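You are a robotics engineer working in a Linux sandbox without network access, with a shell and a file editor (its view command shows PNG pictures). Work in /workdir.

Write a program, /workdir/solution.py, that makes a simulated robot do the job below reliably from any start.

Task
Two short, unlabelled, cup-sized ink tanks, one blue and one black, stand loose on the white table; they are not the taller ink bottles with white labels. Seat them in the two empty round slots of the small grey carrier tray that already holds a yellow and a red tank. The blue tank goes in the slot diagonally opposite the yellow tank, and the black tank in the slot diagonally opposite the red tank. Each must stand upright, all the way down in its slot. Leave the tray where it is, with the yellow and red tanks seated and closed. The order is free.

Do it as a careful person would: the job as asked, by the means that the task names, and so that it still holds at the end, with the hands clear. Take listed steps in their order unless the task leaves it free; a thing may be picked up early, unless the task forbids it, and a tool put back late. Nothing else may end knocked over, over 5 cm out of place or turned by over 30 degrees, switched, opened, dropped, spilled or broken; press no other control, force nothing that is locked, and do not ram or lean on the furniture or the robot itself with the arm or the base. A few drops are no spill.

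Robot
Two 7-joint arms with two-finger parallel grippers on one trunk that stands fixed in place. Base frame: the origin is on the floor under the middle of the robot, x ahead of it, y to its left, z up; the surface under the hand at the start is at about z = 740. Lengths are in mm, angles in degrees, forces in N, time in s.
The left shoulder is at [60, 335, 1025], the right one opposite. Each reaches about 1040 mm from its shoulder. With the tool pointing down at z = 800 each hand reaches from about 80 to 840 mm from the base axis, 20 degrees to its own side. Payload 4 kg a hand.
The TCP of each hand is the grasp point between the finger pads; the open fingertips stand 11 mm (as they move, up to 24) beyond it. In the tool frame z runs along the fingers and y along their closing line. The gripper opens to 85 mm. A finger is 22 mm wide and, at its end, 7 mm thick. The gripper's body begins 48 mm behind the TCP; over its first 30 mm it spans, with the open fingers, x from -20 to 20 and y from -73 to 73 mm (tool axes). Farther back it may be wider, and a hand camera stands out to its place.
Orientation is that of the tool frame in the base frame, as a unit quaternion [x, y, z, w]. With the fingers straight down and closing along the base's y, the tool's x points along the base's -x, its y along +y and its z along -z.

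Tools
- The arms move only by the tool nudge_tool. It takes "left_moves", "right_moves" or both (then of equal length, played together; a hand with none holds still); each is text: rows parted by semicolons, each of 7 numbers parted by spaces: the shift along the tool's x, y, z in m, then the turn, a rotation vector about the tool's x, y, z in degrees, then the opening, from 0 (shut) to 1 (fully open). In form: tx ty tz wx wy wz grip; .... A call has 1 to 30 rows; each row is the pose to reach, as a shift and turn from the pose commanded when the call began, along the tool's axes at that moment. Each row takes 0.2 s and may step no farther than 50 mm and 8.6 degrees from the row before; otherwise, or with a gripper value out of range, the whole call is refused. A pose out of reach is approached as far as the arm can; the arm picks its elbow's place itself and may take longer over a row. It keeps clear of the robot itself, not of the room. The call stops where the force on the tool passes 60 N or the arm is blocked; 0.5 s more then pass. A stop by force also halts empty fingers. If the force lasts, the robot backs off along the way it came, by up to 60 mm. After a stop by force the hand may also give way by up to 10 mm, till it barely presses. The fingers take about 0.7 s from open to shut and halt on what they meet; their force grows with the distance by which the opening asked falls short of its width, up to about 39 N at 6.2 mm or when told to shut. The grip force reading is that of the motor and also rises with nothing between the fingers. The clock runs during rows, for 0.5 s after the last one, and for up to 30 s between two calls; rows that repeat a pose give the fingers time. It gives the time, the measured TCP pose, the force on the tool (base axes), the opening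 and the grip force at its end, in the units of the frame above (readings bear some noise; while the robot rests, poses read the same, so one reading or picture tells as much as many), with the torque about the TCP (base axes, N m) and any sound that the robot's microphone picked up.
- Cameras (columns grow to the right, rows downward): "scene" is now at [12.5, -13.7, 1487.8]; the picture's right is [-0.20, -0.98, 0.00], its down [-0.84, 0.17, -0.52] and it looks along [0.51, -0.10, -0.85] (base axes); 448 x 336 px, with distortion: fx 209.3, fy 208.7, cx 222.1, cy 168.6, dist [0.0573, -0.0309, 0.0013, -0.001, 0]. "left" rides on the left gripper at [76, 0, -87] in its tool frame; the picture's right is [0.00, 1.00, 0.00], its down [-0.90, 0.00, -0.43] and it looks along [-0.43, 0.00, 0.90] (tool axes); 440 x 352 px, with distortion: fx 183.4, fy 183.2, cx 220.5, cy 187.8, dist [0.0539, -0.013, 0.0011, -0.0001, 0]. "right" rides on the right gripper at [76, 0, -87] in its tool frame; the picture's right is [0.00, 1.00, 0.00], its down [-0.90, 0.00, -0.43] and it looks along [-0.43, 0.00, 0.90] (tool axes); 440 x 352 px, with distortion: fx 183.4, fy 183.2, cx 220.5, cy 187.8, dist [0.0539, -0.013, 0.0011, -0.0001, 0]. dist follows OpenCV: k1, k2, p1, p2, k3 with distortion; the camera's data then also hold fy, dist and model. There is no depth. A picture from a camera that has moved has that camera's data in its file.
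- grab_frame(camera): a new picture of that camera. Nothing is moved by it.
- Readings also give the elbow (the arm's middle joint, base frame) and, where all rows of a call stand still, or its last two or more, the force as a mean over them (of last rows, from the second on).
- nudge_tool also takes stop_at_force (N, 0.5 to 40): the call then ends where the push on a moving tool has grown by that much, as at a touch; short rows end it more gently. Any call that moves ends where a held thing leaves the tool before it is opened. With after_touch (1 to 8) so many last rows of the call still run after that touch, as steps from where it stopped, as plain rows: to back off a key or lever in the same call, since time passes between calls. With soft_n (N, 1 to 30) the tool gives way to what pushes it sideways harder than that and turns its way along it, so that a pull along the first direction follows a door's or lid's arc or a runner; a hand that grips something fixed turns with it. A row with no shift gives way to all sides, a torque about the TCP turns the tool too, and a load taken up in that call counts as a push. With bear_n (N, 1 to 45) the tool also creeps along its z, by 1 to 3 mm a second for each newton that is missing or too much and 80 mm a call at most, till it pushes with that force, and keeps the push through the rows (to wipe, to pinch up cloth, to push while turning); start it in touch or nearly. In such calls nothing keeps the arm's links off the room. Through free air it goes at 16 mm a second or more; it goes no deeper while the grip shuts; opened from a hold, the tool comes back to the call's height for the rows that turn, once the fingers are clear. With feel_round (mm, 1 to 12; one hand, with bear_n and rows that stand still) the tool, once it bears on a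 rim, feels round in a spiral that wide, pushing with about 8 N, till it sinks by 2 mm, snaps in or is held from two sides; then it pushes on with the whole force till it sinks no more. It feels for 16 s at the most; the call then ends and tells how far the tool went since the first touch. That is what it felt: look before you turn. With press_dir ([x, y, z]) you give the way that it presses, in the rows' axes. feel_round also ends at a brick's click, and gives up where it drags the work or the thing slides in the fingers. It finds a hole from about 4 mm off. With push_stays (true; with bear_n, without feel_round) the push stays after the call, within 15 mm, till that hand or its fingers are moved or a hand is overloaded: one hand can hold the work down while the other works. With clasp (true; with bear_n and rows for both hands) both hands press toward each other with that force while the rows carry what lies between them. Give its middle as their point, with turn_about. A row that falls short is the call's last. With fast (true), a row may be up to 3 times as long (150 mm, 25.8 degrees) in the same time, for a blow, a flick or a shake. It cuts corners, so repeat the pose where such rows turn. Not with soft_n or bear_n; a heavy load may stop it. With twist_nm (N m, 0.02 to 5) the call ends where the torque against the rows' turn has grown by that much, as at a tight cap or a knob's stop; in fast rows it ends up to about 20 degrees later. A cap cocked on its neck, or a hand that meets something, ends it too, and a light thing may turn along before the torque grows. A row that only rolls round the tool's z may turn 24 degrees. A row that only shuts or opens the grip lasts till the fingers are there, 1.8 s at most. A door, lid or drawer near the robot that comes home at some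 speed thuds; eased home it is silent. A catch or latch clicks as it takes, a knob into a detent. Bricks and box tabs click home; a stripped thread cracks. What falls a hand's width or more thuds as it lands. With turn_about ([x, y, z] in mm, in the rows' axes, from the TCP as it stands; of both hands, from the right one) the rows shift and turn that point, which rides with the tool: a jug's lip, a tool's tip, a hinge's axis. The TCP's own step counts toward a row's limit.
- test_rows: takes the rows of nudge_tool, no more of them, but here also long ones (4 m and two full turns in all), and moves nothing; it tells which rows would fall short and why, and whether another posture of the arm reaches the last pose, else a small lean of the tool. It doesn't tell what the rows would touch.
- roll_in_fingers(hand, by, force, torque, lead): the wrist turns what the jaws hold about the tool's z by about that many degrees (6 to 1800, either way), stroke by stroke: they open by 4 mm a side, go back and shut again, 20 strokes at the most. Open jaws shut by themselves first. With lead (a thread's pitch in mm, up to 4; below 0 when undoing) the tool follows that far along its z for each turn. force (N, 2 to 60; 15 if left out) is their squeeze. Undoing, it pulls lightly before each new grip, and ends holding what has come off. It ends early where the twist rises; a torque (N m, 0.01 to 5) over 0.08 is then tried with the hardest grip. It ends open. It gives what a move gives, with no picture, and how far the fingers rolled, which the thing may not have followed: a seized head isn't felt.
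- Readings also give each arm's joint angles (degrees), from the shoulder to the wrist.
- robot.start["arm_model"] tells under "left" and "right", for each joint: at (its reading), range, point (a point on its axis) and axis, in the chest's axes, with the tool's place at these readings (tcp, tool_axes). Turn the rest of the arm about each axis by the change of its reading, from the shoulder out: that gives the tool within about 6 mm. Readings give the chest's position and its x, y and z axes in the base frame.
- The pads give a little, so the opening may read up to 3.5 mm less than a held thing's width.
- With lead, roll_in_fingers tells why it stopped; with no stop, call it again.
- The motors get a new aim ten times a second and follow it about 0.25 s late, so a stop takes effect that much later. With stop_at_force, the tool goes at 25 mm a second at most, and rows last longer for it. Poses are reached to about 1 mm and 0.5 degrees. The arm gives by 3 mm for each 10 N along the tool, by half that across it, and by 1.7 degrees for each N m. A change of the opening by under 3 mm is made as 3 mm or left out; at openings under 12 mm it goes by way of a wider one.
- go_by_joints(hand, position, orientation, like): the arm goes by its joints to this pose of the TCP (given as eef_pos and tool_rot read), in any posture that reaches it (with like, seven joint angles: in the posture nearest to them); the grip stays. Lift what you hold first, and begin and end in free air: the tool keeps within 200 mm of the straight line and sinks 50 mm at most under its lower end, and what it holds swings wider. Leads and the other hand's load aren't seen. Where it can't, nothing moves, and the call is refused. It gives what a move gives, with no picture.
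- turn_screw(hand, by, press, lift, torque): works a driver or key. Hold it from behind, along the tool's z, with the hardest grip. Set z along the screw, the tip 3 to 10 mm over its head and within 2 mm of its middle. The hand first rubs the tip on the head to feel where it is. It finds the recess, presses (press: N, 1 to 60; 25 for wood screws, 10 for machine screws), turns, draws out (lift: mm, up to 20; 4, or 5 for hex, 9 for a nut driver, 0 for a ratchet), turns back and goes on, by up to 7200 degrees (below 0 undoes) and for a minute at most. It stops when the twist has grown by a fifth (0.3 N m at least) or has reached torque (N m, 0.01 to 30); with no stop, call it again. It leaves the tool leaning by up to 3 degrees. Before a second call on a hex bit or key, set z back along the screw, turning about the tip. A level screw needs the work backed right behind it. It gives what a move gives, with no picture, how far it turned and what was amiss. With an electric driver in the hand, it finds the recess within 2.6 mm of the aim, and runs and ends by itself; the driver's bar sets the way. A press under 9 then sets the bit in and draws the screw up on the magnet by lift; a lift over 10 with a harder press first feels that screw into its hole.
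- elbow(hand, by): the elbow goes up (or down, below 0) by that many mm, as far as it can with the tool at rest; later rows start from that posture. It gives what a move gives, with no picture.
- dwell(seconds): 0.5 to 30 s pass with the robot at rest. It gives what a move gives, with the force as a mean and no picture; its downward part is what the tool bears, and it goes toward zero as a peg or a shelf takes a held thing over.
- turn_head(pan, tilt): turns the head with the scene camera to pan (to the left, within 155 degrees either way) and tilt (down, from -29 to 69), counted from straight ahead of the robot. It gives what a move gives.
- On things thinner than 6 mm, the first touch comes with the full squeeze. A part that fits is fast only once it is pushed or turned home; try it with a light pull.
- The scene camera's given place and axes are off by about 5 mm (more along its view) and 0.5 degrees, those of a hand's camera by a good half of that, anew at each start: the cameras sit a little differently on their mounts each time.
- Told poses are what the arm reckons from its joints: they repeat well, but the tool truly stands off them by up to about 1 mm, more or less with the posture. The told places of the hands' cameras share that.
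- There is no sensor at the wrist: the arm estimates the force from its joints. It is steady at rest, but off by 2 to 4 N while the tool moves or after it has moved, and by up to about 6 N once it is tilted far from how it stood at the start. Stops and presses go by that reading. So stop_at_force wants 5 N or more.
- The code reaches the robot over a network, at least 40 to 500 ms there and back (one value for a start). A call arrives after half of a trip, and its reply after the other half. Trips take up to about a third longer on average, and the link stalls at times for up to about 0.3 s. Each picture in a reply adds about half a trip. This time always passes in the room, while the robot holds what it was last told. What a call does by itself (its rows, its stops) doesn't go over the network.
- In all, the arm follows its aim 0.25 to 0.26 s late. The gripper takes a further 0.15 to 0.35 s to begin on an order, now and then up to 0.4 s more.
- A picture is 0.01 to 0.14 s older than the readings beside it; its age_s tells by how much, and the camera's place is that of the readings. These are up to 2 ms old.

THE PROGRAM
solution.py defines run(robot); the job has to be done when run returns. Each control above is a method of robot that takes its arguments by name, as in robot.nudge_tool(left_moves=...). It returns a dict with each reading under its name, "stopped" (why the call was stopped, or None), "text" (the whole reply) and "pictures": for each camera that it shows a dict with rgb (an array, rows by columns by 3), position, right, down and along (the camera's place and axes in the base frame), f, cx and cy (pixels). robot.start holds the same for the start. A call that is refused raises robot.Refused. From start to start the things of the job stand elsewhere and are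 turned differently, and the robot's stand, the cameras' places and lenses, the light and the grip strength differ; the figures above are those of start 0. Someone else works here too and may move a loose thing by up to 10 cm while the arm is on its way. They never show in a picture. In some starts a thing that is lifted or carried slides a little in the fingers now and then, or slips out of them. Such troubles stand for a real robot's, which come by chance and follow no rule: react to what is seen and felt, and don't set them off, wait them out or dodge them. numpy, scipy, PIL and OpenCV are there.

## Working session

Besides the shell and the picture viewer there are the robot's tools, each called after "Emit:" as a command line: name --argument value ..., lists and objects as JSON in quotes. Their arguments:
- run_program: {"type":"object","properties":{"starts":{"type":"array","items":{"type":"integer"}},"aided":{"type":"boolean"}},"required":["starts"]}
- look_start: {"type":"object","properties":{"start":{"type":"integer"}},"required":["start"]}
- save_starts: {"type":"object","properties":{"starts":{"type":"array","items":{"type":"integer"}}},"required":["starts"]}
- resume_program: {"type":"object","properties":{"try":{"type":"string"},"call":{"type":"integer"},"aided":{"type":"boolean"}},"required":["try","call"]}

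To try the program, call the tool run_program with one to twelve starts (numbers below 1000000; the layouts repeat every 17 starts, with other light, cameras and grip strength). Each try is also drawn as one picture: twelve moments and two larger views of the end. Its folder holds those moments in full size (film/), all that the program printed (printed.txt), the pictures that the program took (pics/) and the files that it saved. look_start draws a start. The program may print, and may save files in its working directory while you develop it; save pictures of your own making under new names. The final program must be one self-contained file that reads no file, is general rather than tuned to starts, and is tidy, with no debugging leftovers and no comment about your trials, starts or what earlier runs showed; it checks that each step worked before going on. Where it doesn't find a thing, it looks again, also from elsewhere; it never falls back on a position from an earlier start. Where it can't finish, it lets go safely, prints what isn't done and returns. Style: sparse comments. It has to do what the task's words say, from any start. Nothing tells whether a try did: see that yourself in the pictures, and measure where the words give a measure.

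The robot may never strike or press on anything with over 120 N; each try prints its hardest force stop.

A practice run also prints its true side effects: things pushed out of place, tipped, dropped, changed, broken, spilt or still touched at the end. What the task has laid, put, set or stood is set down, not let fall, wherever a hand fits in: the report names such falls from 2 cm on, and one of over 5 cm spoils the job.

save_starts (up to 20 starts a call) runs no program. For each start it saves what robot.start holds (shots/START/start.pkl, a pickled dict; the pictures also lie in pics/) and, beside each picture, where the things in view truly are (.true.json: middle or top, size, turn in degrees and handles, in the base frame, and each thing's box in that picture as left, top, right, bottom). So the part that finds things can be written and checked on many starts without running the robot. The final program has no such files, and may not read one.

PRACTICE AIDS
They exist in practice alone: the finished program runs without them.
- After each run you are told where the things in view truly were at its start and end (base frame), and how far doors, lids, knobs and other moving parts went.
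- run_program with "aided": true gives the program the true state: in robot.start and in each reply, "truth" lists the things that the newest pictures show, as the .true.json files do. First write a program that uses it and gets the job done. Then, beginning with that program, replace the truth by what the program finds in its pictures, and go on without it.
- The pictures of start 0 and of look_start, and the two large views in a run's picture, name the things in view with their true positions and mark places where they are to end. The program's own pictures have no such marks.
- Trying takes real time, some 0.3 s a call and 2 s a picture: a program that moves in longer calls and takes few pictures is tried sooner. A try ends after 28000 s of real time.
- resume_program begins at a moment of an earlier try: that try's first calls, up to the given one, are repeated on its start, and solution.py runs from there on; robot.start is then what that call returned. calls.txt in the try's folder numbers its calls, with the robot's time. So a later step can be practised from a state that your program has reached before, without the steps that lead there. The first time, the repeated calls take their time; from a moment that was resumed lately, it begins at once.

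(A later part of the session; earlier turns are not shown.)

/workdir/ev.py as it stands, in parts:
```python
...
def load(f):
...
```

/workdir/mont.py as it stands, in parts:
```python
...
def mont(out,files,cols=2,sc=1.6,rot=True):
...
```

```bash
cd /workdir && cat parts/d_job.py parts/z_dev.py
```

```text
# ---------------------------------------------------------------- moving

class Arm:
    """One hand. Rows count from the pose last commanded, which is tracked in aim."""

    def __init__(self, robot, hand):
        self.robot, self.hand, self.reply = robot, hand, robot.start
        self.opening, self.mount, self.camera_offsets = WIDE, np.zeros(6), []
        self.resync(-180 * SIDE[hand])

    @property
    def pose(self):
        return Pose(np.array(self.reply[f"{self.hand}_eef_pos"], float),
                    Rotation.from_quat(self.reply[f"{self.hand}_tool_rot"]).as_matrix())

    @property
    def width(self):
        return self.reply[f"{self.hand}_grip_width"]

    @property
    def holding(self):
        return self.opening == 0 and self.width > 6

    def resync(self, near_az):
        self.aim = self.pose
        _, y, z = self.aim.axes.T
        az = near_az + wrap(bearing(y) + 90 - near_az)
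        self.stance = np.array([*self.aim.p, az, np.degrees(np.arctan2(z @ heading(az), -z[2]))])

    def rows(self, stances):
        rows = [(*self.aim.to_local(pose.p) / 1000, *self.aim.turn_to(pose), self.opening / WIDE)
                for pose in map(Pose.of, stances)]
        return {f"{self.hand}_moves": ";".join(" ".join(f"{v:.5f}" for v in row) for row in rows)}

    def can_reach(self, stances):
        path = between([self.stance, *stances], 400, 40)[1:]
        return "short" not in self.robot.test_rows(**self.rows(path))["text"]

    def move(self, *stances, step=35.0, **options):
        """Whether the hand got there."""
        path = between([self.stance, *stances], step)
        for first in range(0, len(path) - 1, 24):
            part = path[first:first + 25]
            self.reply = self.robot.nudge_tool(**self.rows([*part, part[-1]]), **options)
            goal, now = Pose.of(part[-1]), self.pose
            if self.reply["stopped"] or np.linalg.norm(now.p - goal.p) > 5 or np.linalg.norm(goal.turn_to(now)) > 3:
                self.resync(part[:, 3].mean())
                return False
            self.aim = Pose(goal.p + 0.3 * (now.p - goal.p), goal.axes @ spin(goal.turn_to(now), 0.3))
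            self.stance = part[-1]
        return True

    def go(self, *stances, **options):
        if not self.move(*stances, **options):
            raise Trouble(f"the {self.hand} hand stopped short: {self.reply['stopped'] or 'out of reach'}")

    def travel(self, stance):
        """Over the top of everything near the work."""
        height = max(TRAVEL, min(self.stance[2], stance[2]))
        ends = [s + RISE * max(height - s[2], 0) for s in (self.stance, stance)]
        self.go(*ends, stance)

    def grip(self, opening):
        self.opening = opening
        row = f"0 0 0 0 0 0 {opening / WIDE:.3f}"
        self.reply = self.robot.nudge_tool(**{f"{self.hand}_moves": f"{row};{row}"})

    def touch_down(self, expected):
        """Lower the held tank till it bears, and give the hand's height then. An early stop is tried again."""
        goal, before = self.stance + RISE * (expected - 10 - self.stance[2]), np.inf
        for _ in range(4):
            arrived = self.move(goal, step=2.0, stop_at_force=6)
            if not self.holding:
                raise Trouble("the tank slipped out")
            if arrived:
                raise Trouble("the tank met no ground")
            height = self.pose.p[2]
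            if height < expected + 5 or height > before - 1.5:
                break
            before = height
            self.move(self.stance + RISE * 3)
        return height

    def release(self, opening=AJAR, back=0.0):
        self.grip(opening)
        away = shifted(self.stance, -back)
        self.go(away, away + RISE * max(TRAVEL - away[2], 0), step=25)

    def look(self):
        picture = self.robot.grab_frame(camera=self.hand)["pictures"][self.hand]
        position = np.array(picture["position"], float)
        self.camera_offsets.append(position - self.pose.to_base(CAMERA.p))
        axes = np.column_stack([picture[k] for k in ("right", "down", "along")])
        return View(picture, Pose(position - np.mean(self.camera_offsets, 0), axes), self.width, self.mount)

    def look_from(self, stance):
        self.travel(stance)
        return self.look()


# ---------------------------------------------------------------- the job

# Places to look from, as (x, y outward, z, az outward, tilt); an arm rests at the last.
OUTLOOKS = [(400, 270, 1000, 0, 25), (580, 240, 1000, 0, 28), (420, 430, 1010, 0, 25)]
MIDDLE_OUTLOOKS = [(560, -20, 1000, 0, 28), (410, 0, 1000, 0, 22)]
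MORE_OUTLOOKS = [(640, 340, 1060, 0, 25), (620, 60, 1060, -15, 25), (340, 120, 1080, 0, 15)]
RIM_TRIES = [(0, 0), (2, 0), (-2, 0), (0, 2), (0, -2), (2.5, 2.5), (-2.5, -2.5), (2.5, -2.5), (-2.5, 2.5),
             (4.5, 0), (-4.5, 0)]


class Job:
    def __init__(self, robot):
        self.arms = {hand: Arm(robot, hand) for hand in SIDE}
        self.main = self.active = self.arms["right"]
        self.tray = self.desk = None
        self.tray_measured = False
        self.tanks, self.seated, self.ruled_out = {}, set(), {c: [] for c in COLOURS}

    def outlook(self, arm, place):
        return np.array(place, float) * (1, SIDE[arm.hand], 1, SIDE[arm.hand], 1)

    def use(self, arm):
        """Make room for this arm."""
        if arm is not self.active:
            self.active.travel(self.outlook(self.active, OUTLOOKS[-1]))
            self.active = arm
        return arm

    def survey(self):
        views = []
        for rounds in ({"left": OUTLOOKS, "right": OUTLOOKS[:2] + MIDDLE_OUTLOOKS}, dict.fromkeys(SIDE, MORE_OUTLOOKS)):
            for hand, places in rounds.items():
                arm = self.use(self.arms[hand])
                arm.grip(WIDE)
                views += [arm.look_from(self.outlook(arm, place)) for place in places]
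            patch = Patch(views, (400, -520), (1000, 560), 3.0)
            score, tray = patch.find_tray()
            if score < 0.25:
                continue
            if not self.tray_measured or apart(tray.p, self.tray.p) > 12:
                self.tray, self.tray_measured = tray, False
            for colour in set(COLOURS) - self.seated:
                score, self.tanks[colour] = patch.find_tank(colour, self.tray, self.ruled_out[colour])
                if score < 0.35:
                    del self.tanks[colour]
            self.desk = Desk(views, self.tray, self.tanks.values())
            if len(self.tanks) == len(COLOURS):
                return
        if self.tray is None:
            raise Trouble("the tray is not in sight")

    def feet(self):
        return [tank.spine()[0] for tank in self.tanks.values()]

    def measure_tray(self):
        self.main = arm = max(self.arms.values(), key=lambda a: reach(a.hand, seat_stance(self.tray, "blue")))
        self.use(arm).grip(WIDE)
        az, side = self.tray.entry("black"), self.tray.side
        views = [arm.look_from(stance_at(self.tray.p, az + side * turn, back, rise, tilt))
                 for turn, back, rise, tilt in ((-35, 130, 145, 45), (0, 190, 230, 35), (0, 125, 135, 45))]
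        tray, mount, fit = calibrate(views, self.tray, self.feet())
        if fit < 0.6:
            self.desk = None
            raise Trouble("the tray's slots are not clear to see")
        self.tray, arm.mount, self.tray_measured = tray, mount, True

    def inspect(self, colour):
        """Look at a tank from both sides and from above, and put right what is known of it."""
        p = np.append(self.tanks[colour].p[:2], TABLE)

        def hover(arm):
            return stance_at(p, natural_az(arm.hand, p), SHALLOW, TRAVEL - TABLE)

        arm = self.use(max(self.arms.values(), key=lambda a: min(reach(a.hand, hover(a)), 50) + 30 * (a is self.main)))
        arm.grip(WIDE)
        lean = np.array([0, 0, 20, 0, -10])
        views = [arm.look_from(shifted(hover(arm), -45, aside) + lean) for aside in (70, -70)]
        views.append(arm.look_from(hover(arm)))
        score, tank = Patch(views, p - 150, p + 150, 2.0).find_tank(colour, self.tray)
        if score < 0.42:
            self.ruled_out[colour] = self.ruled_out[colour][-1:] + [p]
            self.desk = None
            raise Trouble(f"the {colour} tank is not where it was")
        self.tanks[colour] = tank
        if apart(tank.p, p) > 25:
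            return False
        if not tank.lying:
            fitted, fit = fit_tank(views[-1], colour, tank)
            self.tanks[colour] = fitted if fit > 0.3 else tank
        return True

    def plan(self, colour, to_tray):
        for plan in Planner(self.desk, self.tray, self.tanks, colour, self.main.hand).plans(to_tray):
            arm = self.use(self.arms[plan.hand])
            if arm.can_reach([plan.grip + RISE * 80, plan.grip, *plan.path, plan.end]):
                return arm, plan
        self.desk = None
        raise Trouble(f"no way to move the {colour} tank")

    def pick(self, arm, colour, plan):
        """Close on the tank; gives the hand's height at which it stands on the table."""
        tank = self.tanks[colour]
        arm.travel(plan.grip + RISE * (TRAVEL - plan.grip[2]))
        arm.grip(AJAR)
        arm.go(plan.grip, step=5, stop_at_force=9)
        if not tank.lying:
            seen, fit = fit_tank(arm.look(), colour, tank)
            if fit < 0.2:
                raise Trouble(f"the {colour} tank is not between the fingers")
            if apart(seen.p, tank.p) > 1.2:
                arm.go(plan.grip + np.append(seen.p - tank.p, (0, 0)))
            self.tanks[colour] = seen
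        arm.grip(0)
        if not 35 < arm.width < 45:
            raise Trouble(f"the fingers did not close on the {colour} tank")
        return arm.pose.p[2] + plan.end[2] - plan.grip[2]

    def carry(self, arm, colour, plan):
        """In short stretches, so that a slip is felt soon."""
        width, tank = arm.width, self.tanks[colour]
        for stance in between([plan.grip, *plan.path], 70, 30)[1:]:
            arrived = arm.move(stance, step=18)
            self.tanks[colour] = replace(tank, p=np.append(shifted(arm.stance, SHALLOW)[:2], tank.p[2]))
            if abs(arm.width - width) > 4.5 or not arrived:
                raise Trouble(f"the {colour} tank slipped, or the hand was stopped")

    def seat(self, arm, colour, ground):
        """The held tank stands on the table before its slot; one picture shows both."""
        view = arm.look()
        foot = np.append(shifted(arm.stance, SHALLOW)[:2], TABLE)
        self.tanks[colour], fit = fit_tank(view, colour, Tank(foot))
        self.tray, tray_fit = fit_tray(view, self.tray, self.feet())
        back = (self.tanks[colour].p - view.tool.p) @ heading(arm.stance[3])
        if fit < 0.2 or abs(back - SHALLOW) > 3:
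            raise Trouble(f"the {colour} tank has shifted in the fingers")
        if tray_fit < 0.5:
            self.tray_measured = False
            raise Trouble("the tray is not where it was")
        over = np.array([*(view.tool.p + self.tray.slot(colour) - self.tanks[colour].p)[:2],
                         ground + SLOT_RIM + 7, *arm.stance[3:]])
        width = arm.width
        arm.go(arm.stance + RISE * (over[2] - arm.stance[2]))
        for offset in RIM_TRIES:
            arm.go(shifted(over, *offset), step=12)
            self.tanks[colour] = Tank(self.tray.slot(colour))
            if abs(arm.width - width) > 2.5:
                break
            depth = arm.touch_down(ground + SLOT_RIM) - ground
            if depth < (SLOT_FLOOR + SLOT_RIM) / 2 + 0.3:
                arm.release(EASED, 22)
                return
            arm.go(arm.stance + RISE * (over[2] - arm.stance[2]))
        arm.go(shifted(over, -STANDOFF) + RISE * 8, step=12)
        self.tanks[colour], self.tray_measured = Tank(foot), False
        raise Trouble(f"the {colour} tank did not go down in its slot")

    def check_seat(self, colour):
        slot = self.tray.slot(colour) + UP * SLOT_FLOOR
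        view = self.use(self.main).look_from(stance_at(slot, self.tray.entry(colour), 38, TRAVEL - slot[2]))
        tank, fit = fit_tank(view, colour, Tank(slot))
        if fit > 0.25 and apart(tank.p, slot) < 3.5:
            self.tanks[colour] = tank
            self.seated.add(colour)
        else:
            self.seated.discard(colour)
            raise Trouble(f"the {colour} tank is not seen to stand in its slot")

    def advance(self, colour):
        """Take one tank one step on: out of the way, onto its foot, into reach, or into its slot."""
        blockers = [c for c, tank in self.tanks.items()
                    if c != colour and c not in self.seated and in_the_way(tank, self.tray, colour)]
        colour = (blockers + [colour])[0]
        if not self.inspect(colour):
            return
        on_table = apart(self.tanks[colour].p, self.tray.p) > 70
        arm, plan = self.plan(colour, not blockers)
        expected = self.pick(arm, colour, plan)
        self.carry(arm, colour, plan)
        ground = arm.touch_down(expected)
        if plan.to_tray and on_table and abs(ground - expected) < 2.5:
            self.seat(arm, colour, ground)
            self.check_seat(colour)
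        else:
            self.tanks[colour] = Tank(np.append(shifted(arm.stance, SHALLOW)[:2], TABLE))
            arm.release()

    def let_go(self):
        """Set down what is held and take the hand up."""
        arm = self.active
        if arm.holding:
            try:
                arm.touch_down(TABLE + 32)
            except Trouble:
                pass
        if arm.holding:
            arm.grip(EASED)
        arm.move(arm.stance + RISE * max(TRAVEL - arm.stance[2], 0), step=20)
        arm.grip(WIDE)

    def work(self):
        self.arms["right"].travel(self.outlook(self.arms["right"], OUTLOOKS[0]))
        misses = 0
        for _ in range(40):
            left = [c for c in COLOURS if c not in self.seated]
            if not left or misses > 12:
                return
            try:
                if self.desk is None or left[0] not in self.tanks:
                    self.survey()
                if left[0] not in self.tanks:
                    raise Trouble(f"the {left[0]} tank is not in sight")
                if not self.tray_measured:
                    self.measure_tray()
                self.advance(left[0])
            except (Trouble, self.main.robot.Refused) as trouble:
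                print(f"Trying again: {trouble}")
                misses += 1
                self.let_go()


def run(robot):
    job = Job(robot)
    try:
        job.work()
        job.active.travel(job.outlook(job.active, OUTLOOKS[0]))
    except (Trouble, robot.Refused) as trouble:
        print(f"Stopped: {trouble}")
    for colour in COLOURS:
        print(f"The {colour} tank is seated." if colour in job.seated else f"Not done: the {colour} tank is not seated.")


# ---- development wrapper
import pickle, sys, time, traceback
np.set_printoptions(precision=1, suppress=True, linewidth=200)
_run = run
_N = {'blue': 'sealed cyan ink tank', 'black': 'sealed black ink tank'}


class _Proxy:
    def __init__(s, r):
        s.r, s.start, s.Refused, s.T, s.n, s.t = r, r.start, r.Refused, {}, 0, 0
        s.f = open('full.txt', 'w'); s.pics = []

    def log(s, *a):
        print(*a, file=s.f, flush=True)

    def __getattr__(s, name):
        def call(**k):
            s.n += 1
            o = getattr(s.r, name)(**k)
            for t in o.get('truth') or []: s.T[t['name']] = t
            if name == 'nudge_tool':
                h = 'left' if 'left_moves' in k else 'right'; s.t = o['time_s']
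                extra = [l[:160] for l in o['text'].split('\n') if not l.startswith(('left_', 'right_', 'time_s', 'chest', 'head'))]
                s.log('    #%d' % s.n, s.t, h[0], len(k[h + '_moves'].split(';')), np.array(o[h + '_eef_pos']), 'F', np.array(o[h + '_force']), 'w', o[h + '_grip_width'], 'q', np.round(o[h + '_joint angles']).astype(int), o['stopped'] or '', extra or '')
            elif name == 'grab_frame':
                s.log('    #%d' % s.n, 'pic', len(s.pics), [(c, s.T[n]['centre'], s.T[n]['yaw'], s.T[n]['tilt']) for c, n in _N.items() if n in s.T])
            else:
                s.log('    #%d' % s.n, name, o['text'][:300].replace('\n', ' | '))
            return o
        return call


def _spy(owner, name, P, show):
    f = getattr(owner, name) if owner else globals()[name]

    def g(*a, **k):
        r = f(*a, **k)
        P.log(name, show(r, *a))
        return r
    setattr(owner, name, g) if owner else globals().__setitem__(name, g)


def run(robot):
    P = _Proxy(robot)
    _spy(None, 'fit_tank', P, lambda r, *a: (a[1], r[0].p, round(r[0].yaw), round(float(r[1]), 2)))
    _spy(None, 'fit_tray', P, lambda r, *a: (r[0].p, round(r[0].yaw, 1), round(float(r[1]), 2)))
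    _spy(None, 'calibrate', P, lambda r, *a: (r[0].p, round(r[0].yaw, 1), r[1], round(float(r[2]), 2)))
    _spy(Patch, 'find_tank', P, lambda r, *a: (a[1], round(r[0], 2), r[1]))
    _spy(Patch, 'find_tray', P, lambda r, *a: (round(r[0], 2), r[1]))
    _spy(Job, 'plan', P, lambda r, *a: (a[1], r[1]))
    _spy(Arm, 'touch_down', P, lambda r, *a: (round(float(r), 1), 'expected', round(float(a[1]), 1)))
    look = Arm.look

    def logged(self):
        v = look(self)
        P.pics.append(dict(pic=v.pic, told=(v.told.p, v.told.axes), width=self.width, mount=v.mount, hand=self.hand, T=dict(P.T), by=[f.name for f in traceback.extract_stack()[-5:-1]], n=P.n))
        return v
    Arm.look = logged
    plain = print
    globals()['print'] = lambda *a, **k: plain(*a, **k) if k else (plain('%.0fs' % P.t, *a), plain('>>>', *a, file=P.f))
    try:
        _run(P)
    finally:
        pickle.dump(P.pics, open('views.pkl', 'wb'))
```

```bash
cd /workdir && ls runs/008_start0 && cut -c1-330 runs/008_start0/full.txt | head -130
```

```text
calls.txt
film
film.png
full.txt
pics
printed.txt
solution.py
views.pkl
    #1 5.9 r 26 [ 410.4 -266.4 1006.4] F [0.1 1.3 0.3] w 85.2 q [-40  -5 -41 122 -16  41  30]  ["right joints allow a turn about the tool's z of: [270.0, -150.0]"]
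    #2 7.8 r 6 [ 400.  -270.  1000.2] F [-0.6 -0.1  0.5] w 85.2 q [-49 -11 -53 127 -12  36   3]  ["right joints allow a turn about the tool's z of: [250.0, -190.0]"]
    #3 10.4 r 9 [ 419.7 -430.4 1010. ] F [-2.1  0.2  0.1] w 85.2 q [-50  -3 -25 122 -18  39  37]  ["right joints allow a turn about the tool's z of: [210.0, -140.0]"]
    #4 11.5 l 2 [ 428.6  166.4 1088.9] F [-1.1  0.2 -1.4] w 85.2 q [  0  15 -32  84   8  84 148]  ["left joints allow a turn about the tool's z of: [30.0, -340.0]"]
    #5 17.5 l 26 [ 403.   258.3 1010.9] F [-0.1  0.7 -3.1] w 85.2 q [ -9  -6 -14 123 -11  42  22]  ["left joints allow a turn about the tool's z of: [160.0, -200.0]"]
    #6 19.4 l 6 [ 400.1  269.8 1000.1] F [ 0.7  0.9 -1.4] w 85.2 q [-22  -8 -33 127   2  35 -13]  ["left joints allow a turn about the tool's z of: [200.0, -250.0]"]
    #7 pic 0 [('blue', [578.0, 43.0, 782.0], 93.0, 0), ('black', [564.0, -167.0, 782.0], 131.0, 0)]
    #8 22.6 l 10 [580.2 240.6 999.5] F [-1.3  1.1 -2.2] w 85.2 q [-12  19 -32 103  30  37 -38]  ["left joints allow a turn about the tool's z of: [240.0, -220.0]"]
    #9 pic 1 [('blue', [578.0, 43.0, 782.0], 93.0, 0), ('black', [564.0, -167.0, 782.0], 131.0, 0)]
    #10 26.3 l 12 [ 420.1  429.5 1010.1] F [-0.8  0.6 -2.4] w 85.2 q [-55  -3 -29 122 -19  39  38]  ["left joints allow a turn about the tool's z of: [140.0, -270.0]"]
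    #11 pic 2 [('blue', [578.0, 43.0, 782.0], 93.0, 0), ('black', [564.0, -167.0, 782.0], 131.0, 0)]
    #12 28.4 l 5 [ 420.1  429.5 1010.2] F [-0.8  0.6 -2.3] w 85.2 q [-55  -3 -29 122 -19  39  38]  ["left joints allow a turn about the tool's z of: [140.0, -270.0]"]
    #13 29.6 r 2 [ 419.7 -430.3 1010. ] F [-1.8  1.2  0.8] w 85.2 q [-50  -3 -25 122 -18  39  37]  ["right joints allow a turn about the tool's z of: [210.0, -140.0]"]
    #14 32.1 r 9 [ 399.9 -269.7  999.8] F [ 0.   0.2 -0.6] w 85.2 q [-47 -11 -52 127 -10  36   0]  ["right joints allow a turn about the tool's z of: [250.0, -190.0]"]
    #15 pic 3 [('blue', [578.0, 43.0, 782.0], 93.0, 0), ('black', [564.0, -167.0, 782.0], 131.0, 0)]
    #16 35.8 r 10 [ 580.1 -239.9  999.7] F [-3.2  1.6  1. ] w 85.2 q [-26  25 -55 103  46  44 -50]  ["right joints allow a turn about the tool's z of: [220.0, -240.0]"]
    #17 pic 4 [('blue', [578.0, 43.0, 782.0], 93.0, 0), ('black', [564.0, -167.0, 782.0], 131.0, 0)]
    #18 39.4 r 12 [ 560.    19.8 1000.1] F [ 0.3  0.4 -0.7] w 85.2 q [ 18  37 -46  82  56  64 -77]  ["right joints allow a turn about the tool's z of: [180.0, -260.0]"]
    #19 pic 5 [('blue', [578.0, 43.0, 782.0], 93.0, 0), ('black', [564.0, -167.0, 782.0], 131.0, 0)]
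    #20 42.4 r 9 [ 410.1    0.1 1000. ] F [-0.4  0.4  0.5] w 85.2 q [ 18  25 -52  98  46  64 -86]  ["right joints allow a turn about the tool's z of: [100.0, -280.0]"]
    #21 pic 6 [('blue', [578.0, 43.0, 782.0], 93.0, 0), ('black', [564.0, -167.0, 782.0], 131.0, 0)]
find_tray (0.77, Tray(p=array([754., -52., 740.]), yaw=0, side=1))
find_tank ('blue', 0.88, Tank(p=array([580.,  47., 740.]), yaw=0.0, lying=False))
find_tank ('black', 0.75, Tank(p=array([ 565., -169.,  740.]), yaw=0.0, lying=False))
    #22 46.4 r 2 [ 410.     0.1 1000. ] F [-0.4  0.4  0.4] w 85.2 q [ 18  25 -52  98  46  64 -86]  ["right joints allow a turn about the tool's z of: [100.0, -280.0]"]
    #23 49.6 r 12 [625.2 -73.8 885.1] F [-4.2  1.7  1. ] w 85.2 q [  10   40  -32  111  113   35 -121]  ["right joints allow a turn about the tool's z of: [60.0, -360.0]"]
    #24 pic 7 [('blue', [578.0, 43.0, 782.0], 93.0, 0), ('black', [564.0, -167.0, 782.0], 131.0, 0)]
    #25 53.1 r 10 [ 619.9 -186.6  970.2] F [-2.1  1.   1. ] w 85.2 q [  10   25   11  101  131  -38 -101]  ["right joints allow a turn about the tool's z of: [80.0, -310.0]"]
    #26 pic 8 [('blue', [578.0, 43.0, 782.0], 93.0, 0), ('black', [564.0, -167.0, 782.0], 131.0, 0)]
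    #27 56.1 r 8 [ 665.6 -140.5  874.4] F [-2.5  2.1  0.5] w 85.2 q [ -6  41 -16 104  92 -18 -55]  ["right joints allow a turn about the tool's z of: [120.0, -300.0]"]
    #28 pic 9 [('blue', [578.0, 43.0, 782.0], 93.0, 0), ('black', [564.0, -167.0, 782.0], 131.0, 0)]
calibrate (array([750.6, -49.9, 740.8]), np.float64(0.3), array([ 0.2, -1. ,  3.4, -0.2,  0.4, -0.5]), 1.0)
    #29 58.2 r 2 [ 665.6 -140.4  874.6] F [-2.5  2.1  0.5] w 85.2 q [ -6  41 -16 104  92 -18 -55]  ["right joints allow a turn about the tool's z of: [120.0, -300.0]"]
    #30 61.4 r 12 [488.3  67.4 895.6] F [-2.9  1.  -0.5] w 85.2 q [ 47  30   2 111  42   7 -50]  ["right joints allow a turn about the tool's z of: [240.0, -260.0]"]
    #31 pic 10 [('blue', [578.0, 43.0, 782.0], 93.0, 0), ('black', [564.0, -167.0, 782.0], 131.0, 0)]
    #32 64.3 r 9 [572.6 -46.1 894.9] F [-2.2  1.6  0.1] w 85.2 q [ 10  32 -22 110  44   7 -32]  ["right joints allow a turn about the tool's z of: [250.0, -240.0]"]
    #33 pic 11 [('blue', [578.0, 43.0, 782.0], 93.0, 0), ('black', [564.0, -167.0, 782.0], 131.0, 0)]
    #34 67.0 r 7 [566.6  37.2 875.4] F [-2.4  0.8 -0.1] w 85.2 q [ 47  36  16 114  30 -17 -34]  ["right joints allow a turn about the tool's z of: [320.0, -320.0]"]
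    #35 pic 12 [('blue', [578.0, 43.0, 782.0], 93.0, 0), ('black', [564.0, -167.0, 782.0], 131.0, 0)]
find_tank ('blue', 0.92, Tank(p=array([580.,  45., 740.]), yaw=0.0, lying=False))
fit_tank ('blue', array([579.5,  43.3, 740. ]), 5, 0.98)
    #36 test_rows every row is in reach
plan ('blue', Plan(hand='right', grip=array([568.9,  30.7, 792. ,  49.8,  45. ]), path=[array([568.9,  30.7, 822. ,  49.8,  45. ]), array([638.7, -59.8, 822. ,  50.1,  45. ]), array([ 708.4, -150.4,  822. ,   50.3,   45. ])], end=array([ 708.4, -150.4,  792. ,   50.3,   45. ]), to_tray=True))
    #37 70.3 r 6 [568.9  30.7 874.8] F [-2.5  3.1  0.4] w 85.2 q [ 22  37  -7 112  48 -16 -28]  ["right joints allow a turn about the tool's z of: [340.0, -290.0]"]
    #38 71.9 r 2 [568.9  30.7 874.8] F [-2.5  3.2  0.4] w 64.5 q [ 22  37  -7 112  48 -16 -28]  ["right joints allow a turn about the tool's z of: [340.0, -290.0]"]
    #39 76.4 r 19 [569.   30.8 791.8] F [-2.5  2.7  0.1] w 64.5 q [ 30  48   3 113  37 -29 -19]  ["right joints allow a turn about the tool's z of: [330.0, -310.0]"]
    #40 pic 13 [('blue', [578.0, 43.0, 782.0], 93.0, 0), ('black', [564.0, -167.0, 782.0], 131.0, 0)]
fit_tank ('blue', array([578. ,  42.8, 740. ]), 2, 0.83)
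    #41 78.3 r 3 [567.7  29.9 792.1] F [-2.1  3.  -0.7] w 64.5 q [ 30  48   3 113  37 -29 -18]  ["right joints allow a turn about the tool's z of: [330.0, -310.0]"]
    #42 79.8 r 2 [567.8  29.9 792.3] F [-2.1  2.6 -0.6] w 41.1 q [ 30  48   3 113  37 -29 -18]  ["right joints allow a turn about the tool's z of: [330.0, -310.0]"]
    #43 81.4 r 4 [568.5  30.7 821.9] F [-2.2  1.5 -1. ] w 41.1 q [ 28  44   1 113  41 -25 -22]  ["right joints allow a turn about the tool's z of: [330.0, -300.0]"]
    #44 83.3 r 6 [604.  -14.7 821.3] F [-3.8  2.6 -1. ] w 41.1 q [ 17  45  -4 110  52 -24 -25]  ["right joints allow a turn about the tool's z of: [340.0, -290.0]"]
    #45 85.2 r 6 [638.  -60.6 821.9] F [-3.   1.8 -0.3] w 41.1 q [  7  46  -9 106  66 -22 -32]  ["right joints allow a turn about the tool's z of: [350.0, -230.0]"]
    #46 87.2 r 6 [ 673.2 -105.5  821.5] F [-2.7  2.2 -1.7] w 41.1 q [ -1  49 -11 100  85 -22 -46]  ["right joints allow a turn about the tool's z of: [130.0, -220.0]"]
    #47 89.2 r 6 [ 707.8 -150.4  821.7] F [-1.5  2.6  0.6] w 41.1 q [ -3  51  -7  94  98 -28 -57]  ["right joints allow a turn about the tool's z of: [110.0, -290.0]"]
    #48 93.8 r 22 [ 709.  -150.8  792.3] F [-2.6  3.1  1.6] w 41.1 q [ -4  54  -9  93  94 -26 -50] stopped in row 20 (right hand): the force on the tool changed by as much as was asked; the commanded pose now lies on the row's line, as far along as the tool got ["right joints allow a turn about the tool's z of: [120.0, -290.0]",
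touch_down (792.3, 'expected', 792.3)
    #49 pic 14 [('blue', [720.0, -138.0, 782.0], 94.0, 0), ('black', [564.0, -167.0, 782.0], 131.0, 0)]
fit_tank ('blue', array([ 719.8, -138.2,  740. ]), -8, 0.89)
fit_tray (array([750. , -49.6, 740.8]), np.float64(0.1), 1.0)
    #50 95.8 r 3 [ 708.6 -150.2  804.4] F [-2.7  2.8  0.1] w 41.1 q [ -4  53  -8  93  96 -27 -53]  ["right joints allow a turn about the tool's z of: [120.0, -290.0]"]
    #51 98.6 r 10 [761.5 -83.9 803.8] F [-3.8  1.  -0.1] w 41.1 q [  6  57  -3  80 104 -28 -71]  ["right joints allow a turn about the tool's z of: [100.0, -300.0]"]
    #52 101.3 r 11 [762.3 -84.5 795.2] F [-3.2  1.3  1.4] w 41.1 q [  6  58  -3  80 103 -27 -69] stopped in row 10 (right hand): the force on the tool changed by as much as was asked; the commanded pose now lies on the row's line, as far along as the tool got ["right joints allow a turn about the tool's z of: [100.0, -290.0]", "
touch_down (795.2, 'expected', 798.0)
    #53 103.1 r 2 [762.3 -84.5 795.2] F [-2.9  1.7  1. ] w 54.3 q [  6  58  -3  80 103 -27 -69]  ["right joints allow a turn about the tool's z of: [100.0, -290.0]"]
    #54 105.2 r 7 [ 748.  -101.1  876. ] F [-2.   2.6  0. ] w 54.3 q [  8  49   2  82 110 -34 -80]  ["right joints allow a turn about the tool's z of: [100.0, -300.0]"]
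    #55 107.0 r 5 [ 748.1 -101.5  875. ] F [-2.4  2.8 -0.1] w 54.3 q [  8  49   2  82 110 -34 -80]  ["right joints allow a turn about the tool's z of: [100.0, -300.0]"]
    #56 pic 15 [('blue', [773.0, -71.0, 785.0], 94.0, 0), ('black', [564.0, -167.0, 782.0], 131.0, 0)]
fit_tank ('blue', array([774.8, -69.4, 743.8]), 5, 0.72)
>>> Trying again: the blue tank is not seen to stand in its slot
    #57 108.8 r 3 [ 748.  -101.5  875.1] F [-2.2  2.7 -0.1] w 54.3 q [  7  48   2  83 109 -32 -79]  ["right joints allow a turn about the tool's z of: [100.0, -300.0]"]
    #58 110.3 r 2 [ 748.  -101.4  875.1] F [-2.2  2.6 -0.2] w 85.2 q [  7  48   2  83 109 -32 -79]  ["right joints allow a turn about the tool's z of: [100.0, -300.0]"]
    #59 111.5 r 2 [ 748.  -101.4  875.1] F [-2.2  2.6 -0.2] w 85.2 q [  7  48   2  83 109 -32 -79]  ["right joints allow a turn about the tool's z of: [100.0, -300.0]"]
    #60 114.2 r 9 [690.4 -27.6 895.1] F [-2.3  1.7  0.5] w 85.2 q [  53   47   45   88  119  -30 -140]  ["right joints allow a turn about the tool's z of: [40.0, -350.0]"]
    #61 pic 16 [('blue', [773.0, -71.0, 785.0], 94.0, 0), ('black', [564.0, -167.0, 782.0], 131.0, 0)]
    #62 117.0 r 8 [ 739.4 -159.   894.9] F [-1.7  1.2 -0.8] w 85.2 q [  34   45   39   88  113  -33 -121]  ["right joints allow a turn about the tool's z of: [60.0, -340.0]"]
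    #63 pic 17 [('blue', [773.0, -71.0, 785.0], 94.0, 0), ('black', [564.0, -167.0, 782.0], 131.0, 0)]
    #64 119.8 r 7 [756.7 -78.  874.6] F [-4.  -0.5  0.3] w 85.2 q [ 33  47  23  90  84 -14 -94]  ["right joints allow a turn about the tool's z of: [270.0, -350.0]"]
    #65 pic 18 [('blue', [773.0, -71.0, 785.0], 94.0, 0), ('black', [564.0, -167.0, 782.0], 131.0, 0)]
find_tank ('blue', 0.82, Tank(p=array([778.5, -70.1, 740. ]), yaw=0.0, lying=False))
fit_tank ('blue', array([774.9, -70.8, 740. ]), 7, 0.81)
    #66 test_rows every row is in reach
plan ('blue', Plan(hand='right', grip=array([768.3, -85.9, 792. ,  66.5,  45. ]), path=[array([768.3, -85.9, 822. ,  66.5,  45. ]), array([ 737.8, -117.9,  822. ,   58.3,   45. ]), array([ 707.4, -150. ,  822. ,   50.1,   45. ])], end=array([ 707.4, -150. ,  792. ,   50.1,   45. ]), to_tray=True))
    #67 124.5 r 11 [762.8 -82.6 874.3] F [-14.6   3.    3. ] w 84.9 q [ 14  56  20  68 107 -57 -77]  ["right joints allow a turn about the tool's z of: [90.0, -280.0]"]
>>> Trying again: the right hand stopped short: out of reach
    #68 125.8 r 3 [762.4 -82.3 875.5] F [-16.3   4.    3.1] w 84.9 q [ 14  57  20  67 108 -58 -78]  ["right joints allow a turn about the tool's z of: [90.0, -280.0]"]
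    #69 126.9 r 2 [762.4 -82.3 875.5] F [-16.3   4.    3.1] w 84.9 q [ 14  57  20  67 108 -58 -78]  ["right joints allow a turn about the tool's z of: [90.0, -280.0]"]
    #70 128.1 r 2 [762.5 -82.3 875.5] F [-16.4   4.    3.1] w 84.9 q [ 14  57  20  67 108 -58 -78]  ["right joints allow a turn about the tool's z of: [90.0, -280.0]"]
    #71 131.1 r 11 [698.2 -31.7 897. ] F [-1.7 -1.3  0.4] w 85.2 q [  54   49   50   87  112  -35 -135]  ["right joints allow a turn about the tool's z of: [40.0, -350.0]"]
>>> Trying again: the right hand stopped short: out of reach
    #72 132.4 r 3 [698.2 -31.8 896.8] F [-1.7 -1.3  0.4] w 85.2 q [  54   49   50   87  112  -35 -135]  ["right joints allow a turn about the tool's z of: [40.0, -350.0]"]
    #73 133.6 r 2 [698.2 -31.8 896.8] F [-1.8 -1.3  0.4] w 85.2 q [  54   49   50   87  112  -35 -135]  ["right joints allow a turn about the tool's z of: [40.0, -350.0]"]
    #74 134.7 r 2 [698.2 -31.8 896.8] F [-1.9 -1.3  0.4] w 85.2 q [  54   49   50   87  112  -35 -135]  ["right joints allow a turn about the tool's z of: [40.0, -350.0]"]
    #75 136.5 r 5 [692.2 -26.3 894.7] F [-2.8 -0.6 -0.4] w 85.2 q [  56   49   51   88  111  -33 -135]  ["right joints allow a turn about the tool's z of: [40.0, -350.0]"]
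    #76 pic 19 [('blue', [773.0, -71.0, 785.0], 94.0, 0), ('black', [564.0, -167.0, 782.0], 131.0, 0)]
    #77 139.4 r 9 [ 741.5 -157.9  894.6] F [-1.4  1.   0.9] w 85.2 q [  38   48   47   87  107  -38 -119]  ["right joints allow a turn about the tool's z of: [60.0, -340.0]"]
    #78 pic 20 [('blue', [773.0, -71.0, 785.0], 94.0, 0), ('black', [564.0, -167.0, 782.0], 131.0, 0)]
    #79 142.0 r 7 [759.4 -76.3 874.5] F [-1.7  2.3 -0.2] w 85.2 q [ 41  50  36  90  82 -22 -99]  ["right joints allow a turn about the tool's z of: [80.0, -350.0]"]
    #80 pic 21 [('blue', [773.0, -71.0, 785.0], 94.0, 0), ('black', [564.0, -167.0, 782.0], 131.0, 0)]
find_tank ('blue', 0.78, Tank(p=array([776.9, -70.8, 740. ]), yaw=0.0, lying=False))
fit_tank ('blue', array([774.7, -71.2, 740. ]), 3, 0.83)
    #81 test_rows every row is in reach
plan ('blue', Plan(hand='right', grip=array([767.1, -85.8, 792. ,  62.6,  45. ]), path=[array([767.1, -85.8, 822. ,  62.6,  45. ]), array([ 737.3, -117.9,  822. ,   56.4,   45. ]), array([ 707.4, -150. ,  822. ,   50.1,   45. ])], end=array([ 707.4, -150. ,  792. ,   50.1,   45. ]), to_tray=True))
    #82 146.7 r 11 [764.3 -83.1 875. ] F [-7.4  4.2  2.8] w 85.2 q [ 20  57  31  70  98 -60 -76]  ["right joints allow a turn about the tool's z of: [90.0, -290.0]"]
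    #83 148.4 r 2 [766.6 -85.7 875. ] F [-2.7  1.9  1. ] w 63.9 q [ 19  58  31  69  98 -61 -77]  ["right joints allow a turn about the tool's z of: [90.0, -290.0]"]
    #84 151.9 r 19 [766.9 -86.7 820.5] F [-4.5  2.6 -0.5] w 63.9 q [ 18  62  29  70  95 -58 -71] stopped in row 14 (right hand): the force on the tool changed by as much as was asked; the commanded pose now lies on the row's line, as far along as the tool got ["right joints allow a turn about the tool's z of: [100.0, -250.0]", "
>>> Trying again: the right hand stopped short: stopped in row 14 (right hand): the force on the tool changed by as much as was asked; the commanded pose now lies on the row's line, as far along as the tool got
    #85 153.7 r 5 [766.8 -86.1 875.7] F [-4.9  4.1 -2.1] w 63.9 q [ 19  57  30  69  99 -61 -77]  ["right joints allow a turn about the tool's z of: [90.0, -290.0]"]
    #86 155.7 r 2 [764.5 -82.6 874.1] F [-4.9  4.6  0.4] w 84.3 q [ 19  57  30  69  98 -61 -77]  ["right joints allow a turn about the tool's z of: [90.0, -290.0]"]
    #87 156.9 r 2 [764.5 -82.6 874.1] F [-4.9  4.5  0.4] w 84.3 q [ 19  57  30  69  98 -61 -77]  ["right joints allow a turn about the tool's z of: [90.0, -290.0]"]
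    #88 159.9 r 11 [693.  -27.4 896.2] F [-1.3  1.3  0.3] w 85.2 q [  58   52   57   88  107  -38 -134]  ["right joints allow a turn about the tool's z of: [40.0, -350.0]"]
    #89 pic 22 [('blue', [773.0, -71.0, 785.0], 94.0, 0), ('black', [564.0, -167.0, 782.0], 131.0, 0)]
    #90 162.8 r 9 [ 742.  -158.2  895.7] F [-1.6  3.1  0.1] w 85.2 q [  41   50   53   87  103  -42 -117]  ["right joints allow a turn about the tool's z of: [60.0, -340.0]"]
    #91 pic 23 [('blue', [773.0, -71.0, 785.0], 94.0, 0), ('black', [564.0, -167.0, 782.0], 131.0, 0)]
    #92 165.4 r 7 [759.2 -77.5 875.6] F [-2.2  1.5  0.5] w 85.2 q [  46   53   47   90   80  -30 -102]  ["right joints allow a turn about the tool's z of: [80.0, -350.0]"]
    #93 pic 24 [('blue', [773.0, -71.0, 785.0], 94.0, 0), ('black', [564.0, -167.0, 782.0], 131.0, 0)]
find_tank ('blue', 0.77, Tank(p=array([778.7, -71.2, 740. ]), yaw=0.0, lying=False))
fit_tank ('blue', array([774.5, -70.8, 740. ]), 4, 0.88)
    #94 test_rows every row is in reach
plan ('blue', Plan(hand='right', grip=array([767.4, -85.7, 792. ,  64.2,  45. ]), path=[array([767.4, -85.7, 822. ,  64.2,  45. ]), array([ 736.9, -148.7,  822. ,   64.2,   45. ]), array([ 707.4, -150. ,  822. ,   50.1,   45. ])], end=array([ 707.4, -150. ,  792. ,   50.1,   45. ]), to_tray=True))
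    #95 170.0 r 11 [764.4 -82.6 875.7] F [-11.8   3.6   1.9] w 84.9 q [ 24  60  41  69  92 -67 -76]  ["right joints allow a turn about the tool's z of: [90.0, -250.0]"]
    #96 171.6 r 2 [766.5 -84.5 876.2] F [-7.6  3.5  2.4] w 63.9 q [ 23  60  41  68  92 -68 -76]  ["right joints allow a turn about the tool's z of: [90.0, -250.0]"]
    #97 173.0 r 19 [766.8 -84.4 875.1] F [-8.1  3.4  0.9] w 63.9 q [ 23  60  41  68  92 -67 -75] stopped in row 3 (right hand): the force on the tool changed by as much as was asked; the commanded pose now lies on the row's line, as far along as the tool got ["right joints allow a turn about the tool's z of: [90.0, -250.0]", "st
>>> Trying again: the right hand stopped short: stopped in row 3 (right hand): the force on the tool changed by as much as was asked; the commanded pose now lies on the row's line, as far along as the tool got
    #98 174.4 r 3 [766.7 -83.8 876. ] F [-11.    3.5   1.7] w 63.9 q [ 23  60  40  68  92 -68 -76]  ["right joints allow a turn about the tool's z of: [90.0, -250.0]"]
    #99 176.6 r 2 [765.  -80.6 873.9] F [-4.8  4.4 -0.8] w 84.9 q [ 23  60  40  69  92 -67 -76]  ["right joints allow a turn about the tool's z of: [90.0, -250.0]"]
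    #100 177.7 r 2 [765.1 -80.6 874. ] F [-4.8  4.5 -0.9] w 84.9 q [ 23  60  40  68  92 -67 -76]  ["right joints allow a turn about the tool's z of: [90.0, -250.0]"]
    #101 180.7 r 11 [694.9 -28.9 895.5] F [-1.3  1.7  0.5] w 85.2 q [  60   56   65   87  101  -45 -132]  ["right joints allow a turn about the tool's z of: [40.0, -350.0]"]
    #102 pic 25 [('blue', [773.0, -71.0, 785.0], 94.0, 0), ('black', [564.0, -167.0, 782.0], 131.0, 0)]
    #103 183.7 r 9 [ 743.1 -159.2  894.5] F [-1.8  1.6  0.3] w 85.2 q [  44   55   62   87   97  -50 -116]  ["right joints allow a turn about the tool's z of: [60.0, -340.0]"]
```

View /workdir/runs/008_start0/film.png

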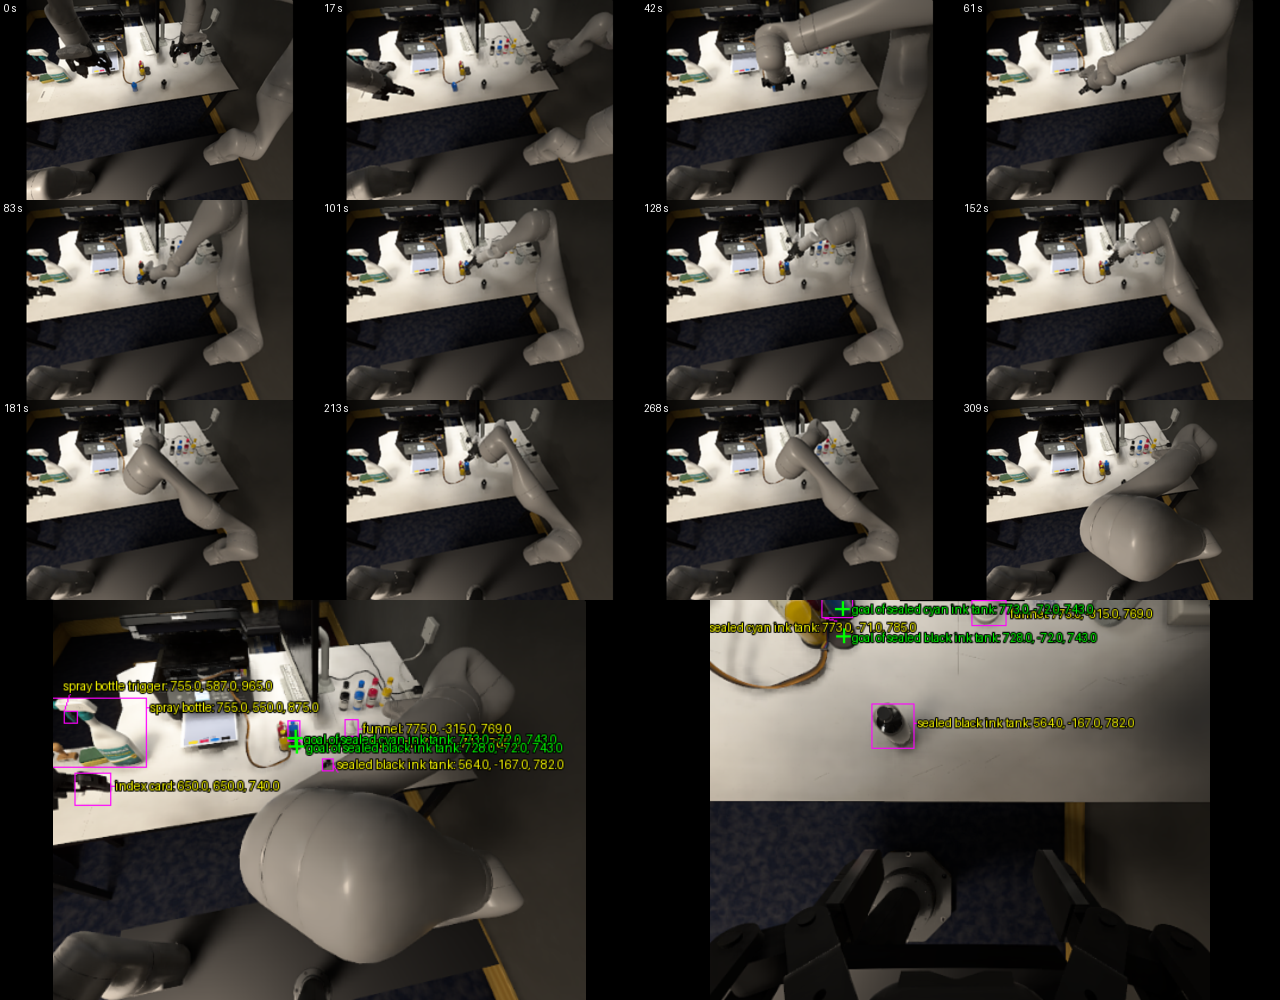

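```bash
cd /workdir && cat ev.py mont.py && ls shots | head -30 && python3 -c "
import json
d=json.load(open('start0/pics/000_scene.json'));print(d)
import glob
for f in glob.glob('shots/0/**/*.true.json',recursive=True)[:3]:
    print(f); 
    for t in json.load(open(f)): print(t)
"
```

```text
import pickle,glob,time,sys
exec(open('parts/a_geom.py').read()+open('parts/b_vision.py').read()+(open('parts/c_plan.py').read() if glob.glob('parts/c_plan.py') else ''))
np.set_printoptions(precision=2,suppress=True,linewidth=160)
def load(f):
    L=pickle.load(open(f,'rb')); D={h:[] for h in SIDE}; V=[]
    for o in L:
        h=o['cam'];l=o['last'];o['tool']=Pose(np.array(l[h+'_eef_pos']),Rotation.from_quat(l[h+'_tool_rot']).as_matrix())
        D[h].append(o['pictures'][h]['position']-o['tool'].to_base(CAMERA.p))
    for o in L:
        h=o['cam'];p=o['pictures'][h]
        v=View(p,Pose(p['position']-np.mean(D[h],0),np.column_stack([p[k] for k in ('right','down','along')])),o['last'][h+'_grip_width'],np.zeros(6))
        v.tag=o['tag']; v.T=o['T']; v.h=h; v.az=wrap(bearing(v.tool.axes[:,1])+90); V.append(v)
    return V
def runs(only=None): 
    for f in sorted(glob.glob('runs/007_*/log.pkl')):
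        s=f.split('start')[1].split('/')[0]
        if only is None or s in only: yield s,load(f)
N={'blue':'sealed cyan ink tank','black':'sealed black ink tank'}
def true_tray(T): return Tray(np.append(np.round((np.array(T['black tank seat']['top'][:2])+22.5)/50)*50,TABLE),0,1)
import sys,cv2,numpy as np
def mont(out,files,cols=2,sc=1.6,rot=True):
    ims=[]
    for f in files:
        im=cv2.imread(f) if isinstance(f,str) else f
        if rot and (not isinstance(f,str) or 'scene' not in f): im=im[::-1,::-1]
        im=cv2.resize(im,(int(440*sc),int(352*sc)),interpolation=cv2.INTER_CUBIC)
        if isinstance(f,str): cv2.putText(im,f.split('/')[-1],(4,16),0,0.55,(0,255,255),1)
        ims.append(im)
    while len(ims)%cols: ims.append(np.zeros_like(ims[0]))
    cv2.imwrite(out,np.vstack([np.hstack(ims[i:i+cols]) for i in range(0,len(ims),cols)]))
if __name__=='__main__':
    mont(sys.argv[1],sys.argv[4:],int(sys.argv[2]),float(sys.argv[3]))
0
1
10
11
12
13
14
15
16
2
3
4
5
6
7
8
9
{'position': [12.5, -13.7, 1487.8], 'right': [-0.1967, -0.9805, 0.0], 'down': [-0.8383, 0.1682, -0.5185], 'along': [0.5084, -0.102, -0.855], 'f': 209.3, 'cx': 222.1, 'cy': 168.6, 'fy': 208.7, 'dist': [0.0573, -0.0309, 0.0013, -0.001, 0], 'model': 'radial', 'age_s': 0.101}
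shots/0/pics/000_scene.true.json
time_s
things
shots/0/pics/000_right.true.json
time_s
things
shots/0/pics/000_left.true.json
time_s
things
```

```bash
cd /workdir && python3 -c "
import pickle,cv2,numpy as np
from mont import mont
V=pickle.load(open('runs/008_start0/views.pkl','rb'))
mont('m1.png',[V[i]['pic']['rgb'][:,:,::-1].copy() for i in (4,5,7,8,14,15)],cols=3,sc=1.3,rot=False)
import json
for t in json.load(open('shots/0/pics/000_scene.true.json'))['things']: print(t)
"
```

```text
{'name': 'sealed cyan ink tank', 'centre': [578.0, 43.0, 782.0], 'size': [41.0, 41.0, 83.0], 'yaw': 93.0, 'tilt': 0, 'foot_top_z': [740.0, 823.0], 'box': [175, 138, 188, 155]}
{'name': 'cyan tank seat', 'top': [772.0, -72.0, 743.0], 'size': [43.0, 43.0], 'yaw': -90.0}
{'name': 'sealed black ink tank', 'centre': [564.0, -167.0, 782.0], 'size': [41.0, 41.0, 83.0], 'yaw': 131.0, 'tilt': 0, 'foot_top_z': [740.0, 823.0], 'box': [225, 133, 237, 150]}
{'name': 'black tank seat', 'top': [727.0, -72.0, 743.0], 'size': [43.0, 43.0], 'yaw': -90.0}
{'name': 'funnel', 'centre': [775.0, -315.0, 769.0], 'size': [58.0, 50.0, 58.0], 'yaw': -70.0, 'tilt': 0, 'foot_top_z': [740.0, 798.0], 'box': [245, 100, 256, 114]}
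{'name': 'yellow ink tank', 'centre': [727.0, -28.0, 782.0], 'size': [41.0, 41.0, 78.0], 'yaw': -90.0, 'tilt': 0, 'foot_top_z': [743.0, 822.0], 'box': [189, 109, 199, 127]}
{'name': 'magenta tank stopper', 'centre': [773.0, -28.0, 825.0], 'size': [18.0, 18.0, 17.0], 'yaw': -90.0, 'tilt': 0, 'foot_top_z': [816.0, 833.0]}
{'name': 'ink tube', 'centre': [776.0, 98.0, 821.0], 'corners': [[978.0, 225.0, 881.0], [978.0, 238.0, 881.0], [637.0, 80.0, 753.0], [700.0, -43.0, 744.0]], 'top_z': 889.0, 'box': [129, 69, 200, 142]}
{'name': 'magenta ink tank', 'centre': [773.0, -28.0, 782.0], 'size': [41.0, 41.0, 78.0], 'yaw': -90.0, 'tilt': 0, 'foot_top_z': [743.0, 822.0], 'box': [188, 103, 197, 116]}
{'name': 'ink tank holder', 'centre': [750.0, -50.0, 746.0], 'size': [89.0, 90.0, 12.0], 'yaw': -90.0, 'tilt': 0, 'foot_top_z': [740.0, 752.0], 'box': [189, 112, 209, 128]}
```

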